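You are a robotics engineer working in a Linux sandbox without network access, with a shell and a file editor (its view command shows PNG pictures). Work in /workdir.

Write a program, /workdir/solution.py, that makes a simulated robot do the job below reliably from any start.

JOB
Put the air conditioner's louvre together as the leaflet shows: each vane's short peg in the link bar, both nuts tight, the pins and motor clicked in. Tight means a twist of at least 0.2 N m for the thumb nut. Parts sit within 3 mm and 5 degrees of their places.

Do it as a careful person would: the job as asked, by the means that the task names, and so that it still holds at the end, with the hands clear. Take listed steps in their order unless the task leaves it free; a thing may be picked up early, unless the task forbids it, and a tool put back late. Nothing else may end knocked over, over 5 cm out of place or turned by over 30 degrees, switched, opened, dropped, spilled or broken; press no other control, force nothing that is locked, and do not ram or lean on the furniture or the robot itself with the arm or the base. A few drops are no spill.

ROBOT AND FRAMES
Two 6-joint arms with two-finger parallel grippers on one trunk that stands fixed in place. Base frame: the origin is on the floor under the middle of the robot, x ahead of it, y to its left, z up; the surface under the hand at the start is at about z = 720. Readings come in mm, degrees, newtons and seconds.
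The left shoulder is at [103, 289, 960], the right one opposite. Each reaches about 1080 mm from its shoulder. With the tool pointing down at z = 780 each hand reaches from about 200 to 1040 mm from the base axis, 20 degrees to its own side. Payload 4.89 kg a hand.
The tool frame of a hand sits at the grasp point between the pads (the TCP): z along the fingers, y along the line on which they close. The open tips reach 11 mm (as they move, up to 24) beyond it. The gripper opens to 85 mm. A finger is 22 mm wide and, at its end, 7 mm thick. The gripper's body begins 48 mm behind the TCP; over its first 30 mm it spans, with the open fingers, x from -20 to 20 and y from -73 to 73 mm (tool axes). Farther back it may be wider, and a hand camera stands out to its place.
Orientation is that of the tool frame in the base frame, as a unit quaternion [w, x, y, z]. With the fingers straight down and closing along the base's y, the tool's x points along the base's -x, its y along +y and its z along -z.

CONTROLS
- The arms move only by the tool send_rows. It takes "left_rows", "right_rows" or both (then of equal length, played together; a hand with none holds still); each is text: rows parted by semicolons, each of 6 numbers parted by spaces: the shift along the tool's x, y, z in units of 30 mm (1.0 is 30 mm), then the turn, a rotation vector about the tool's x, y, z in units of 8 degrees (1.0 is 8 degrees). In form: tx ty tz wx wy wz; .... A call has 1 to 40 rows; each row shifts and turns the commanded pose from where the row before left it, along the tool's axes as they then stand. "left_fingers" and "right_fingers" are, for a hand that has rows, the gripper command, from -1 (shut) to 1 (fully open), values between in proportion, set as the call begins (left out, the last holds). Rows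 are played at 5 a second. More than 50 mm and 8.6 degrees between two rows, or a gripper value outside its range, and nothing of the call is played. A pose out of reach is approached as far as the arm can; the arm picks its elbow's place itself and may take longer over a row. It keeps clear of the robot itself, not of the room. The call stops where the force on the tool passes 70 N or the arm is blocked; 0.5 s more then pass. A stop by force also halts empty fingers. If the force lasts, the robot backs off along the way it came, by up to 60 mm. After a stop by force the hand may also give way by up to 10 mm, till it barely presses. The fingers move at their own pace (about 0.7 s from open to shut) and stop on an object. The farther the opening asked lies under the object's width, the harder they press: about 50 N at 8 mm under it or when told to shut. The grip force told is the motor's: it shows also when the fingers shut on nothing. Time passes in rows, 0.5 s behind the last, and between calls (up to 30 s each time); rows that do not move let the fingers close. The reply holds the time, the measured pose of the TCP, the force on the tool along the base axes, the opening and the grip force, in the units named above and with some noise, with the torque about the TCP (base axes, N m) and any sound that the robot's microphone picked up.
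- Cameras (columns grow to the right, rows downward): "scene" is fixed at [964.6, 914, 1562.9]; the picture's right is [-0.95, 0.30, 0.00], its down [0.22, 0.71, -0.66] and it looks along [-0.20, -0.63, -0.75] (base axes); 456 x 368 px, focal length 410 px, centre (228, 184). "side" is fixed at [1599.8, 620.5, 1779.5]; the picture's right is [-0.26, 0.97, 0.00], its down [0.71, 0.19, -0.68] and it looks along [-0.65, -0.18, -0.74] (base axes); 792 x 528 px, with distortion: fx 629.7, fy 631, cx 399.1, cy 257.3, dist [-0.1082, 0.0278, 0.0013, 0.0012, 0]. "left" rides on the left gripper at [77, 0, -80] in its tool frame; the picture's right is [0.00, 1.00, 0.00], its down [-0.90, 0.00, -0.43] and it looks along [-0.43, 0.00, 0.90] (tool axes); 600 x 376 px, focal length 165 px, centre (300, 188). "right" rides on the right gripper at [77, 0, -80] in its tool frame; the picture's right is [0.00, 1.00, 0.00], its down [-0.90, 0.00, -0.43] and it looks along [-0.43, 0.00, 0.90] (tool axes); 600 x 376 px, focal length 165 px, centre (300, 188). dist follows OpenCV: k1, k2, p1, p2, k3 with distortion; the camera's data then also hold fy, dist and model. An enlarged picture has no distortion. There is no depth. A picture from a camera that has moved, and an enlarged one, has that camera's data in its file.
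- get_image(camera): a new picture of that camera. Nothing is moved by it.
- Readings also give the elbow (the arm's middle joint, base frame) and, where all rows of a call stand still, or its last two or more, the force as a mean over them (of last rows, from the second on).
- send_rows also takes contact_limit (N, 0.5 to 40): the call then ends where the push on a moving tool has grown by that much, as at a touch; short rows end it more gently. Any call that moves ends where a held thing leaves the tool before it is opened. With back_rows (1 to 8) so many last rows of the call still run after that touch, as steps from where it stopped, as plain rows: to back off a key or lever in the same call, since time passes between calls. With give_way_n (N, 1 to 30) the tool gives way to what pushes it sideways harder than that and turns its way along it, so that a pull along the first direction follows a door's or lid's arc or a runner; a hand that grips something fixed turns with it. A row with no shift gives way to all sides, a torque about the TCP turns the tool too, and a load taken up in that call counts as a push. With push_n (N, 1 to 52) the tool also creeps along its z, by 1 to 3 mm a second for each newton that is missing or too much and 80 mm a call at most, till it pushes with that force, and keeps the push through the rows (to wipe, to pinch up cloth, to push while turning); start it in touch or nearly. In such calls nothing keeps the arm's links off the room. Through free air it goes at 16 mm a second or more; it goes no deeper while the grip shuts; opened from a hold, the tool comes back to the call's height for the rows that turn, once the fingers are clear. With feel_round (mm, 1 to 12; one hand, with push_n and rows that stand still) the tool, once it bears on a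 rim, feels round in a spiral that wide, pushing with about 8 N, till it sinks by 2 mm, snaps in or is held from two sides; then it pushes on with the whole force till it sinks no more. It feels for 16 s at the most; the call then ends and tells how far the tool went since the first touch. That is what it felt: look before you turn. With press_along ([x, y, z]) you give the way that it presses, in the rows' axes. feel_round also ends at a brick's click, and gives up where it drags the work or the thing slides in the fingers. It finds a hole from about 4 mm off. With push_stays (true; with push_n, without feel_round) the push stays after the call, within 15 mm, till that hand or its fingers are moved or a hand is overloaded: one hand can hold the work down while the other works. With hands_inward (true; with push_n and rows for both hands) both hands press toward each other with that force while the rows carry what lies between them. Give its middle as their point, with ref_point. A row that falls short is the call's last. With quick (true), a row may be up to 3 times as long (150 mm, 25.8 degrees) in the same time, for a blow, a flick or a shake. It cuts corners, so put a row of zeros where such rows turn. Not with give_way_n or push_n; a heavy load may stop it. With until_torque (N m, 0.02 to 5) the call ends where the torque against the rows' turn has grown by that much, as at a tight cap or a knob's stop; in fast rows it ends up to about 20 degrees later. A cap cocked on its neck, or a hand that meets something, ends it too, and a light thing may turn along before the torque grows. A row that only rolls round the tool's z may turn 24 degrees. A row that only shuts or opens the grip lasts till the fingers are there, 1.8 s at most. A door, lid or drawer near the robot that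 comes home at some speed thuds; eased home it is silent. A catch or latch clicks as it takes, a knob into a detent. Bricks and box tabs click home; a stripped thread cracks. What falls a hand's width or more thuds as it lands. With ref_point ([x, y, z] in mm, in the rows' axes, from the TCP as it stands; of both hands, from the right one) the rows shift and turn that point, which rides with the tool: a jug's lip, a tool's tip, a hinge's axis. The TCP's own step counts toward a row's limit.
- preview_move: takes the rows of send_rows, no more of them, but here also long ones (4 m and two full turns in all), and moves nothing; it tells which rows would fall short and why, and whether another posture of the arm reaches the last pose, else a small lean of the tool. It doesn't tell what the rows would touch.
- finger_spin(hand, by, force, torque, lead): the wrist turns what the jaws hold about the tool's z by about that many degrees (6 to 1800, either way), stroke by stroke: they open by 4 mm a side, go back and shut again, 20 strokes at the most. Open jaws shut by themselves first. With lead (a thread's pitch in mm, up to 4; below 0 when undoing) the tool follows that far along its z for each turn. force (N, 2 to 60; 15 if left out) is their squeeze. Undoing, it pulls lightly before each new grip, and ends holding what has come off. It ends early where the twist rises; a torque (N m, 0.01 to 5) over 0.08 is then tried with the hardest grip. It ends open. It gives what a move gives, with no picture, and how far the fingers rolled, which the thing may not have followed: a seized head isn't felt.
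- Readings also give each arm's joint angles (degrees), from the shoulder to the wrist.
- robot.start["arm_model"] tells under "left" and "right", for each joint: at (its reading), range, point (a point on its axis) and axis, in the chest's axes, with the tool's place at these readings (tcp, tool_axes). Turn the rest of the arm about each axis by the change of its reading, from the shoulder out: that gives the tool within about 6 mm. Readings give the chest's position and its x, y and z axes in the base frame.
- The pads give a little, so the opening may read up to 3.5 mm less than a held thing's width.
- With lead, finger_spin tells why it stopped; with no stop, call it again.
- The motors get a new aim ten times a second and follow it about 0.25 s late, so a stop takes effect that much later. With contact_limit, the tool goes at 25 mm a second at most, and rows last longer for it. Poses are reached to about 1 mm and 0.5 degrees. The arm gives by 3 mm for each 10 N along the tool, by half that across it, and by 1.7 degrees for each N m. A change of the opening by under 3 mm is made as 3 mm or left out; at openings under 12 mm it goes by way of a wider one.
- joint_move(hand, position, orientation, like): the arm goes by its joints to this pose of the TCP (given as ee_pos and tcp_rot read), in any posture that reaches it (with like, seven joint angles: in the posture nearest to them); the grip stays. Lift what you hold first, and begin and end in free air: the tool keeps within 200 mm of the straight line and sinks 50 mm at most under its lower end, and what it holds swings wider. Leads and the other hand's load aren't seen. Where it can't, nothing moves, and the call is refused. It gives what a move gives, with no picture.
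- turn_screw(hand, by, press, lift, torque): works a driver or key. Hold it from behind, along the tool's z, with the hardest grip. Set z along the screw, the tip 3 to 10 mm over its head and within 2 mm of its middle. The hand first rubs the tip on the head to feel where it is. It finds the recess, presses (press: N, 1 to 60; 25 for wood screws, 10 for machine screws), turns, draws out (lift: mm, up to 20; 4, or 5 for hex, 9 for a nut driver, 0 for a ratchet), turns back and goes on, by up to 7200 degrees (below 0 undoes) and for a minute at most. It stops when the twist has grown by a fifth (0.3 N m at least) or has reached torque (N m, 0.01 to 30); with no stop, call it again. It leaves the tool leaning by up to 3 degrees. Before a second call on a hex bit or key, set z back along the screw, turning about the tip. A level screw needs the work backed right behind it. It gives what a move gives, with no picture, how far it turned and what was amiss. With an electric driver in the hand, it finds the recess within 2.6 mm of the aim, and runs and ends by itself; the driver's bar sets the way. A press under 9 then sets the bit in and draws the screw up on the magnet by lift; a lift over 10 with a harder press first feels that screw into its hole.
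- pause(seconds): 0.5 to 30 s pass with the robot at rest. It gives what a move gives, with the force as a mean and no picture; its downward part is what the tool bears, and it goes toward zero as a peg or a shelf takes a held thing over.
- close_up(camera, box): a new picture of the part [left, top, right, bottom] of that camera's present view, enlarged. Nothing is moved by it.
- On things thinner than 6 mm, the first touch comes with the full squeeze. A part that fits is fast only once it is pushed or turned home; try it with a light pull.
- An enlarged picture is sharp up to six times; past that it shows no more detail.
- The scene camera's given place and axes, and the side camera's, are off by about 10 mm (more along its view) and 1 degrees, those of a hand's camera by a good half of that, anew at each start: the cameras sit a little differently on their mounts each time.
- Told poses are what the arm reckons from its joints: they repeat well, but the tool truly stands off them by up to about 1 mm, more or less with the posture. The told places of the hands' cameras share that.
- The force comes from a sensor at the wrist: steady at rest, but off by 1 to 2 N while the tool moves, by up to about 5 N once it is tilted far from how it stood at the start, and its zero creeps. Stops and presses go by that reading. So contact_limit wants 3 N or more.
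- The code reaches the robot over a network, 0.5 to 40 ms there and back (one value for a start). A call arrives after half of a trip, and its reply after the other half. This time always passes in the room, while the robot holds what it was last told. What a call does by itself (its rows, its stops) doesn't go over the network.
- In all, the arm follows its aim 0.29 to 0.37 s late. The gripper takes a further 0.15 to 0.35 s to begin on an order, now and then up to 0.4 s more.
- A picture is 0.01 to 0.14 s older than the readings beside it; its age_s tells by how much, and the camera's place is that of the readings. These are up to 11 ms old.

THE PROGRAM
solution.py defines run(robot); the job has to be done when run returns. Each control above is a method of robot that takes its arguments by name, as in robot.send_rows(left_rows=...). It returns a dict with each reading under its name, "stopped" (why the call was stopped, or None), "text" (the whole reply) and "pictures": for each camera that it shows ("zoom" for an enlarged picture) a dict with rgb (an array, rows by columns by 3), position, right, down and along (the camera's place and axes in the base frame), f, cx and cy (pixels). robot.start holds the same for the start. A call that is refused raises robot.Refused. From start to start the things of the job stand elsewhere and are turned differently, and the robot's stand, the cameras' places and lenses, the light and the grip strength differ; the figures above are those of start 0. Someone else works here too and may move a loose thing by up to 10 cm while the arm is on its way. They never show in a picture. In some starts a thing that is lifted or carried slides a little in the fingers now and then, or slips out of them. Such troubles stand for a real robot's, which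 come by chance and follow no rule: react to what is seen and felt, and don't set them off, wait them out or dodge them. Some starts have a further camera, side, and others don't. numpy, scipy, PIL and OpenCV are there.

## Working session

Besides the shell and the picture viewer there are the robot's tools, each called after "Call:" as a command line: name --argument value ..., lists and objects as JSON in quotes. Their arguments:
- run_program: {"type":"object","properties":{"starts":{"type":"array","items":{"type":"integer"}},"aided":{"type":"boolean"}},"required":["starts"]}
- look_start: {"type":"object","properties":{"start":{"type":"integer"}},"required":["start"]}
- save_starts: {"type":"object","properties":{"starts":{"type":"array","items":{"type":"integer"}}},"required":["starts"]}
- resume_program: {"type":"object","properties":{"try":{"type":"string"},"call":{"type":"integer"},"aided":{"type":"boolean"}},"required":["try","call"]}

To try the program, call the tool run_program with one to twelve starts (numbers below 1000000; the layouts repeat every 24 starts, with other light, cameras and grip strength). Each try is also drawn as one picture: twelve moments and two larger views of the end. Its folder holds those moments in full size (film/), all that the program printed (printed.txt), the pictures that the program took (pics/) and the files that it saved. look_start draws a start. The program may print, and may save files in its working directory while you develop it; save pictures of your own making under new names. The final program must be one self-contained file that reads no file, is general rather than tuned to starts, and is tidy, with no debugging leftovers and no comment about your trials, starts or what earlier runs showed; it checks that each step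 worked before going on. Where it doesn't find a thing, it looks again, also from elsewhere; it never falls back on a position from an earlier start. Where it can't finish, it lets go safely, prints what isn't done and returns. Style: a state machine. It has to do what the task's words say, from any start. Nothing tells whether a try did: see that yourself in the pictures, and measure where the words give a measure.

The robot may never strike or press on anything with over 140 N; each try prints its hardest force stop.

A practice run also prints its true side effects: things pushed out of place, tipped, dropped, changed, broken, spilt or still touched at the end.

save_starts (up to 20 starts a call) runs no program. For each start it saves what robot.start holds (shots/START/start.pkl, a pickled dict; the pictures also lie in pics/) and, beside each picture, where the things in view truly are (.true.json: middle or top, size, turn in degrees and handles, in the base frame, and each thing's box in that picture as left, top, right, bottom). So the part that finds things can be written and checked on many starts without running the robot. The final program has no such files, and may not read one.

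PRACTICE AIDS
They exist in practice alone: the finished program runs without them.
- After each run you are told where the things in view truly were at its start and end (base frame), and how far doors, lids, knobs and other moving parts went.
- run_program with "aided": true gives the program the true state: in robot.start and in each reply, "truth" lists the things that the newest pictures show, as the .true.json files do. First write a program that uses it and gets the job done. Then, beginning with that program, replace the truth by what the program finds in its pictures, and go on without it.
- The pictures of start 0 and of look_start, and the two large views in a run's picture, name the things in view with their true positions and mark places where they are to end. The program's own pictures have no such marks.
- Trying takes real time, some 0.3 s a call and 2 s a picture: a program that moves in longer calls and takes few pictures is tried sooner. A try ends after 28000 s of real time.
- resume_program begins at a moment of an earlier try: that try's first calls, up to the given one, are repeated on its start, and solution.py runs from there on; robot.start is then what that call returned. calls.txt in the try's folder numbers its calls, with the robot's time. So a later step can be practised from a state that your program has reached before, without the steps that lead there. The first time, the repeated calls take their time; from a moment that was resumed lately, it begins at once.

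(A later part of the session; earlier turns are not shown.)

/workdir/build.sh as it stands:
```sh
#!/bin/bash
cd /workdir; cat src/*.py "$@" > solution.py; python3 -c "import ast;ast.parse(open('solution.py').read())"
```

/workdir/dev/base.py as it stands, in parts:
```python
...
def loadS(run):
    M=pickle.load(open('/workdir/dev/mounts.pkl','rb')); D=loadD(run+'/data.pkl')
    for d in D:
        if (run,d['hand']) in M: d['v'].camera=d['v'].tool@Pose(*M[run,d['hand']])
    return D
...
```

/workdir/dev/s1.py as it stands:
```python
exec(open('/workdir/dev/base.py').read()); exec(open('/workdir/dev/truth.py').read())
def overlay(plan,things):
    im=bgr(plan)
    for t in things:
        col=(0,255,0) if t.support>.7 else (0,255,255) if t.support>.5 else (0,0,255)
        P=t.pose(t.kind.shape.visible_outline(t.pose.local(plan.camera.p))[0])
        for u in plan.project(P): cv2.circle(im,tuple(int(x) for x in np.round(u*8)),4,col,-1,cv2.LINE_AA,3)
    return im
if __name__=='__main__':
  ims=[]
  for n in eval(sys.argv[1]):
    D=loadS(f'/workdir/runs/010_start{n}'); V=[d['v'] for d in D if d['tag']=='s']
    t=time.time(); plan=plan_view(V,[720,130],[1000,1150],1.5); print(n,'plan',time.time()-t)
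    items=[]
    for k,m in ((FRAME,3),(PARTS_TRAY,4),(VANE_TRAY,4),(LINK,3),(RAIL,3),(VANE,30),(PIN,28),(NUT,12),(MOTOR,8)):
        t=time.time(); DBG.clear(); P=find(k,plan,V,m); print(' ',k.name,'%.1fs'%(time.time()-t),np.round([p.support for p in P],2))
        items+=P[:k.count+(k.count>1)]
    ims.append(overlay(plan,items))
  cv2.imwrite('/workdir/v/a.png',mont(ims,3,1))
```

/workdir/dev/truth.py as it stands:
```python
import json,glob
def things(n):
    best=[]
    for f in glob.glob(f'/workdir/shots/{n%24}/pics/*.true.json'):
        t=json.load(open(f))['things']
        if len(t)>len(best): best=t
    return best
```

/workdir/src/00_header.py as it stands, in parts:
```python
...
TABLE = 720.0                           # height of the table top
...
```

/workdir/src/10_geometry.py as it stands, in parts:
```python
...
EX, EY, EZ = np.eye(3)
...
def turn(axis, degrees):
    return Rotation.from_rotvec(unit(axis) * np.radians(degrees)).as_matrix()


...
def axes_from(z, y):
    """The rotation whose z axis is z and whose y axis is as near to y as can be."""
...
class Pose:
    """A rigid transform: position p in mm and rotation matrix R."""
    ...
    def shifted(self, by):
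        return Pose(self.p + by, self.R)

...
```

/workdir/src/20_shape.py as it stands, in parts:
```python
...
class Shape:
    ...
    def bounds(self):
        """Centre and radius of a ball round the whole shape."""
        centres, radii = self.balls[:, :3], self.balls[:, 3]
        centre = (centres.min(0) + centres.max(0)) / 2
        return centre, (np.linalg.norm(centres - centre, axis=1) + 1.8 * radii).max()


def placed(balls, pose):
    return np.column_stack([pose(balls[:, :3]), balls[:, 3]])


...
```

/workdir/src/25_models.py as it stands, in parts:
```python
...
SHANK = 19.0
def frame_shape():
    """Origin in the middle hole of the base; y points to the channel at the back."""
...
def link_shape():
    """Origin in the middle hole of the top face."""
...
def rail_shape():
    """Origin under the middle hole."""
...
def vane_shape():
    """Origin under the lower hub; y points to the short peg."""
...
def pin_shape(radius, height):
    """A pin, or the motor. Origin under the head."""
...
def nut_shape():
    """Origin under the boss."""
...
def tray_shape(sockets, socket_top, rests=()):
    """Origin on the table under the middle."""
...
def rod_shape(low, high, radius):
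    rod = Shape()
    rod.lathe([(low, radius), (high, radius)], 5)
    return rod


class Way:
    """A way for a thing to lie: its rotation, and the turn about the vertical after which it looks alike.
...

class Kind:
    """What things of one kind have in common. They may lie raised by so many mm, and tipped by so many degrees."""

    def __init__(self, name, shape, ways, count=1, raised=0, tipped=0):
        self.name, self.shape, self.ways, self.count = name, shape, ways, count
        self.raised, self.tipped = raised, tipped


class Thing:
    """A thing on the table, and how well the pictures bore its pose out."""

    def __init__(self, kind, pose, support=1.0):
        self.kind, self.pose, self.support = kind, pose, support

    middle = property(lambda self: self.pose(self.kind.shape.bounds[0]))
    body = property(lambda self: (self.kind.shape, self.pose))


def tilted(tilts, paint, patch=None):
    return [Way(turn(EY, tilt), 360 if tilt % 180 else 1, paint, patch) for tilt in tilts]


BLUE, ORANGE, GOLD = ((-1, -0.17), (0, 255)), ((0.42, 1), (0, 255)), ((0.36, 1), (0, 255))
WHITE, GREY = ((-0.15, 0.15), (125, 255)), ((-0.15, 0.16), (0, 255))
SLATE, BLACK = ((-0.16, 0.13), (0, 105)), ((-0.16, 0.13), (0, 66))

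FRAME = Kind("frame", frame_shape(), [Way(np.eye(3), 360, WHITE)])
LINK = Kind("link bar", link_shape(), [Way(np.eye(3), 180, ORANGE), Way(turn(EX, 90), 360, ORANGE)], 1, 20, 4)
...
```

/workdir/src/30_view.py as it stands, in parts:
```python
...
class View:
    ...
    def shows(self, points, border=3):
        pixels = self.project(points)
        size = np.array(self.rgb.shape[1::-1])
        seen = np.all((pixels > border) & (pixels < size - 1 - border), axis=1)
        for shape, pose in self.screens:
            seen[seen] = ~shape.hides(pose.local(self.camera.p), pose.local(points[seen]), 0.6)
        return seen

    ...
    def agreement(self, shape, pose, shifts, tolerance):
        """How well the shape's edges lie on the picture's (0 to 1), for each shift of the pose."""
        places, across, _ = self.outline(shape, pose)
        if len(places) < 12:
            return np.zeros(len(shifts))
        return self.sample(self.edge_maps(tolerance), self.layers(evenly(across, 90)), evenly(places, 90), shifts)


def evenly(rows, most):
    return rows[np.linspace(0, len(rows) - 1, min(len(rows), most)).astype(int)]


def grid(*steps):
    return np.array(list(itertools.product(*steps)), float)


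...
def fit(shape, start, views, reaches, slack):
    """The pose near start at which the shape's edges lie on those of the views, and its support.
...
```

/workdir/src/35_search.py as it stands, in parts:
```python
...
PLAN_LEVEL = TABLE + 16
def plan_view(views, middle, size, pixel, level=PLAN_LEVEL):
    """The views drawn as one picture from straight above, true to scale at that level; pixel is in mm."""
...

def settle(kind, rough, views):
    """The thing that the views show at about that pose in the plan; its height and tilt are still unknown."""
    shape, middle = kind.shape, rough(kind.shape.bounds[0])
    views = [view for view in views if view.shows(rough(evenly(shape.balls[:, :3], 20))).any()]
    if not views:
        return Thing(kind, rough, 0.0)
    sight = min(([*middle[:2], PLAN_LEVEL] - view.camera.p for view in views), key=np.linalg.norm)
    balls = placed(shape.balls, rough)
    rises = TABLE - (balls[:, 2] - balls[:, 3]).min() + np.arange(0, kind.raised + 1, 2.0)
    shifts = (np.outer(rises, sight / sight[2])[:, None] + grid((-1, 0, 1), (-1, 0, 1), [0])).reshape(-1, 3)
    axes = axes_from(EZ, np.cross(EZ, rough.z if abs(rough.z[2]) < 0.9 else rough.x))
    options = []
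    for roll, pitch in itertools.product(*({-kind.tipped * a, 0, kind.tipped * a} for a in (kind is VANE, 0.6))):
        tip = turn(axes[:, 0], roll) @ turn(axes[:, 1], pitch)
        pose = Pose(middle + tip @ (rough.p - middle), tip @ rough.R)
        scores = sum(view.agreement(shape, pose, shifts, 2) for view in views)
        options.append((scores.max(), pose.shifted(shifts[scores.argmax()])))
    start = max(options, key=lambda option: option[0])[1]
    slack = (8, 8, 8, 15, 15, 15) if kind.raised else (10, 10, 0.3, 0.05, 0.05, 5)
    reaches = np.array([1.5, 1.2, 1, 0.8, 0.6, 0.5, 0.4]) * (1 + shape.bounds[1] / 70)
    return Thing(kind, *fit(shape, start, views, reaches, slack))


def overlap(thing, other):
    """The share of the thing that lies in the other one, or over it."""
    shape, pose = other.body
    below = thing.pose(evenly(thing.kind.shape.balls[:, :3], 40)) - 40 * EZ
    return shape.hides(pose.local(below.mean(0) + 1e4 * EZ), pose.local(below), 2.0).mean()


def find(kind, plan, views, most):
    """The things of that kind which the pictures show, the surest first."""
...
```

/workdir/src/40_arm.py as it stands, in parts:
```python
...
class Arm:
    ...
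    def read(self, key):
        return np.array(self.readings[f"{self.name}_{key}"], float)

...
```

View /workdir/v/a.png

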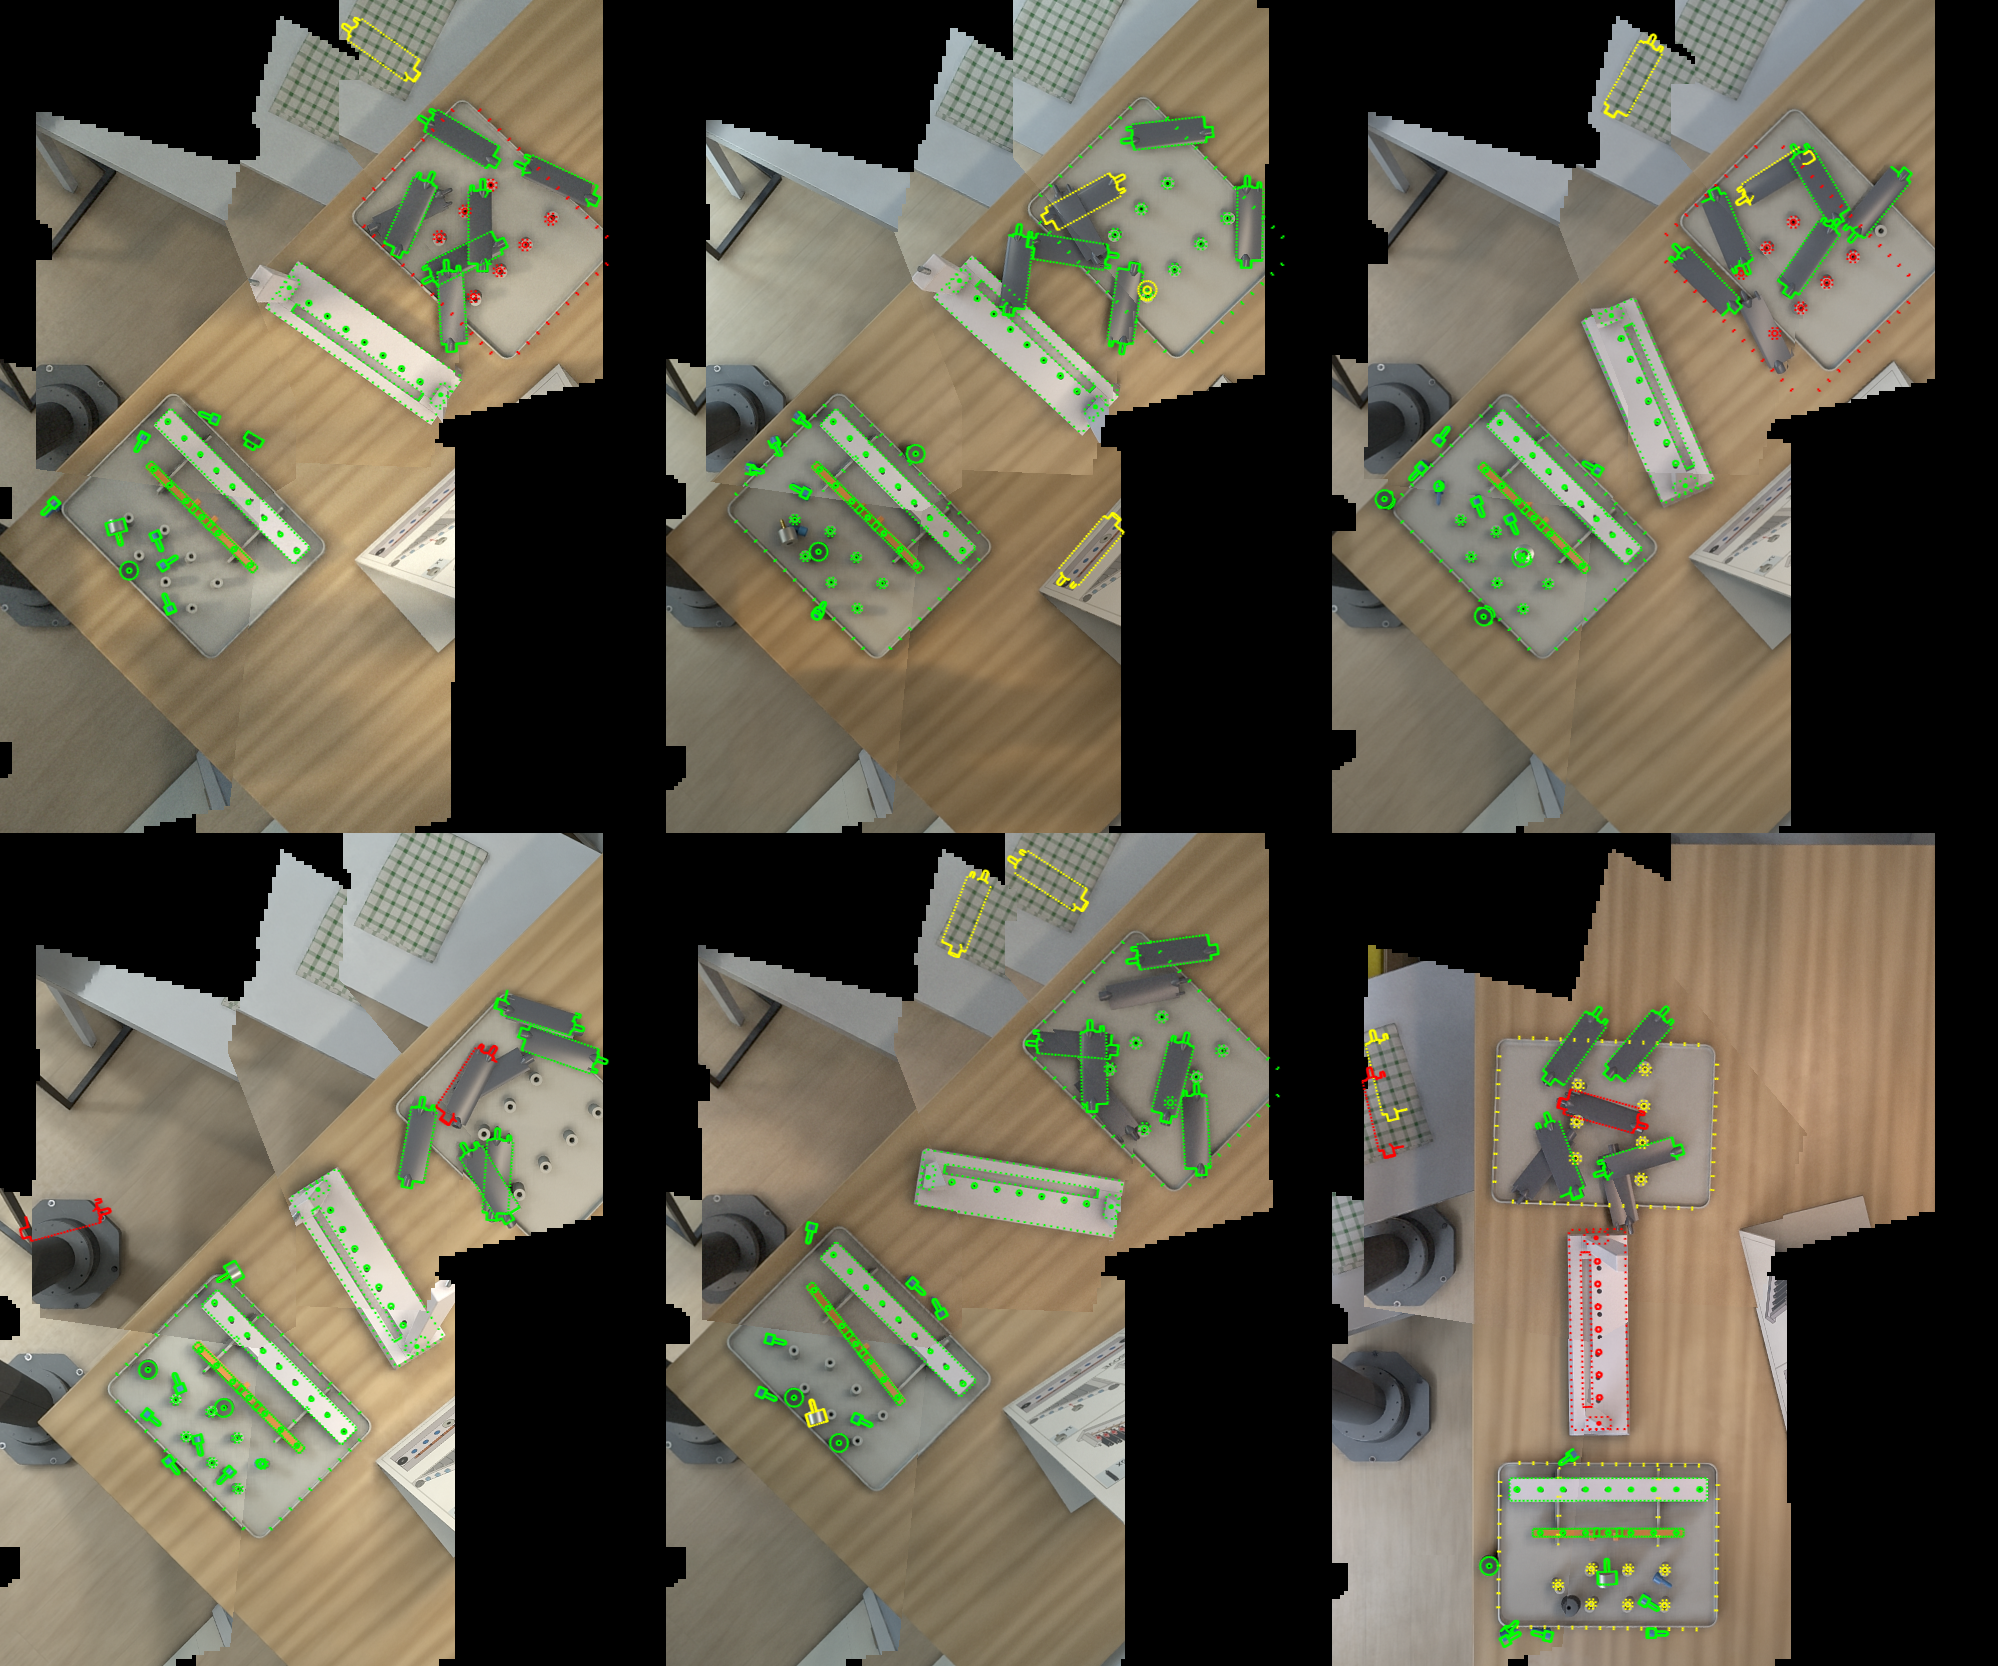

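```bash
cd /workdir && python3 - <<'E'
p='/workdir/src/35_search.py'; s=open(p).read()
a=s.index('def settle('); b=s.index('def overlap(')
s=s[:a]+'''def settle(kind, rough, views):
    """The thing that the views show at about that pose in the plan; its height and tilt are still unknown."""
    shape = kind.shape
    middle, radius = rough(shape.bounds[0]), shape.bounds[1]
    views = [view for view in views if view.shows(rough(evenly(shape.balls[:, :3], 20))).any()]
    if not views:
        return Thing(kind, rough, 0.0)
    sight = min(([*middle[:2], PLAN_LEVEL] - view.camera.p for view in views), key=np.linalg.norm)
    balls = placed(shape.balls, rough)
    rises = TABLE - (balls[:, 2] - balls[:, 3]).min() + np.arange(0, 27 if kind.loose else 1, 2.0)
    aside = np.arange(-1, 2) * (0.5 + radius / 80) if kind.loose else np.arange(-9, 10, 1.5)
    shifts = (np.outer(rises, sight / sight[2])[:, None] + grid(aside, aside, [0])).reshape(-1, 3)
    axes = axes_from(EZ, np.cross(EZ, rough.z if abs(rough.z[2]) < 0.9 else rough.x))
    options = []
    for tip in Rotation.from_rotvec(kind.wobble @ axes.T, degrees=True).as_matrix():
        pose = Pose(middle + tip @ (rough.p - middle), tip @ rough.R)
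        scores = sum(view.agreement(shape, pose, shifts, 2) for view in views)
        options.append((scores.max(), pose.shifted(shifts[scores.argmax()])))
    start = max(options, key=lambda option: option[0])[1]
    reaches = np.array([1.5, 1.2, 1, 0.8, 0.6, 0.5, 0.4]) * (1 + min(radius, 100) / 70)
    return Thing(kind, *fit(shape, start, views, reaches, LOOSE if kind.loose else STANDING))


'''+s[b:]
s=s.replace("DOUBTFUL, SURE =","LOOSE, STANDING = (8, 8, 8, 15, 15, 15), (10, 10, 0.4, 0.05, 0.05, 5)       # how far a pose may be off\nDOUBTFUL, SURE =")
open(p,'w').write(s)
p='/workdir/src/25_models.py'; s=open(p).read()
a=s.index('class Kind:'); b=s.index('class Thing:')
s=s[:a]+'''class Kind:
    """What things of one kind have in common.

    The wobble lists the rolls, pitches and yaws by which a thing may be off one of its ways to lie."""

    def __init__(self, name, shape, ways, wobble, count=1, loose=True):
        self.name, self.shape, self.ways, self.count, self.loose = name, shape, ways, count, loose
        self.wobble = grid(*wobble)


'''+s[b:]
a=s.index('FRAME = Kind')
s=s[:a]+'''YAWING = ([0], [0], np.arange(-2, 2.1, 0.8))
ROCKING, PITCHING = ([0], (-4, 0, 4), (-1, 1)), ([0], (-15, 0, 15), [0])

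FRAME = Kind("frame", frame_shape(), [Way(np.eye(3), 360, WHITE)], YAWING, loose=False)
PARTS_TRAY = Kind("parts tray", tray_shape([*grid((-24, 31, 86), (-33.5, -86.3)), (-74, -58.4)], 7.45, 24, (-74.5, 74.5)),
                  [Way(np.eye(3), 360, GREY)], YAWING, loose=False)
VANE_TRAY = Kind("vane tray", tray_shape([*grid([56.3], (-82, -27.3, 27.3, 82)), *grid([-43.3], (-54.7, 0, 54.7))], 8.7, 21),
                 [Way(np.eye(3), 360, GREY)], YAWING, loose=False)
LINK = Kind("link bar", link_shape(), [Way(np.eye(3), 180, ORANGE), Way(turn(EX, 90), 360, ORANGE)], ROCKING)
VANE = Kind("vane", vane_shape(), tilted((90, -90), SLATE), ((-15, 0, 15), (-8, 0, 8), [0]), 7)
RAIL = Kind("top rail", rail_shape(), [Way(np.eye(3), 180, WHITE)], ROCKING)
NUT = Kind("thumb nut", nut_shape(), tilted((0, 45, 90, 135, 180), BLACK), PITCHING, 2)
PIN = Kind("pin", pin_shape(7.0, 12.0), tilted((0, 60, 90, 120, 180), BLUE), PITCHING, 6)
MOTOR = Kind("motor", pin_shape(14.0, 19.0, 5.5), tilted((0,), BLACK, rod_shape(17, 19, 5.5))
             + tilted((60, 90, 120, 180), GOLD, rod_shape(-SHANK, 0, 3)), PITCHING)
FIXTURES, PARTS = (FRAME, PARTS_TRAY, VANE_TRAY), (LINK, VANE, RAIL, NUT, PIN, MOTOR)
'''
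open(p,'w').write(s)
E
cat > /tmp/a.py <<'E'
__name__='x'
exec(open('/workdir/dev/s1.py').read())
for n in range(24,36):
    D=loadS(f'/workdir/runs/010_start{n}'); V=[d['v'] for d in D if d['tag']=='s']
    t=time.time(); fx=find(dict.fromkeys(FIXTURES,4),plan_view(V,[720,130],[1000,1250],2.5),V)
    print(n,'%.1f'%(time.time()-t),summary(fx,FIXTURES))
E
python3 /tmp/a.py
```

```text
24 4.7 frame 96 72 | tray 51 | tray 71 49
25 4.8 frame 93 71 48 | tray 75 | tray 76 52
26 5.0 frame 91 | tray 72 | tray 67 48
27 6.5 frame 94 54 | tray 82 | tray 
28 4.5 frame 92 62 | tray 81 | tray 70
29 5.0 frame 94 | tray 85 | tray 71
30 6.0 frame 94 46 | tray 80 | tray 68 47 45
31 5.3 frame 97 54 | tray 80 | tray 72
32 7.3 frame 74 47 | tray 85 | tray 53
33 5.2 frame 95 58 53 | tray 81 | tray 69 47
34 4.7 frame 98 60 47 | tray 77 | tray 46
35 4.5 frame 95 56 47 | tray 71 | tray 61
```

```bash
cd /workdir && sed -i 's/c.things=\[next(t for t in fx if t.kind is k) for k in FIXTURES\]/c.things=[t for k in FIXTURES for t in [t for t in fx if t.kind is k][:1]]/' dev/e8.py && ./build.sh dev/lib2.py dev/e8.py && (for i in $(seq 1 60); do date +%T; ps -eo pid,pcpu,rss,args --sort=-pcpu | head -5 | cut -c1-120; free -m | sed -n 2p; sleep 10; done > /tmp/ps.log 2>&1 &)
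```

```text
(no output)
```

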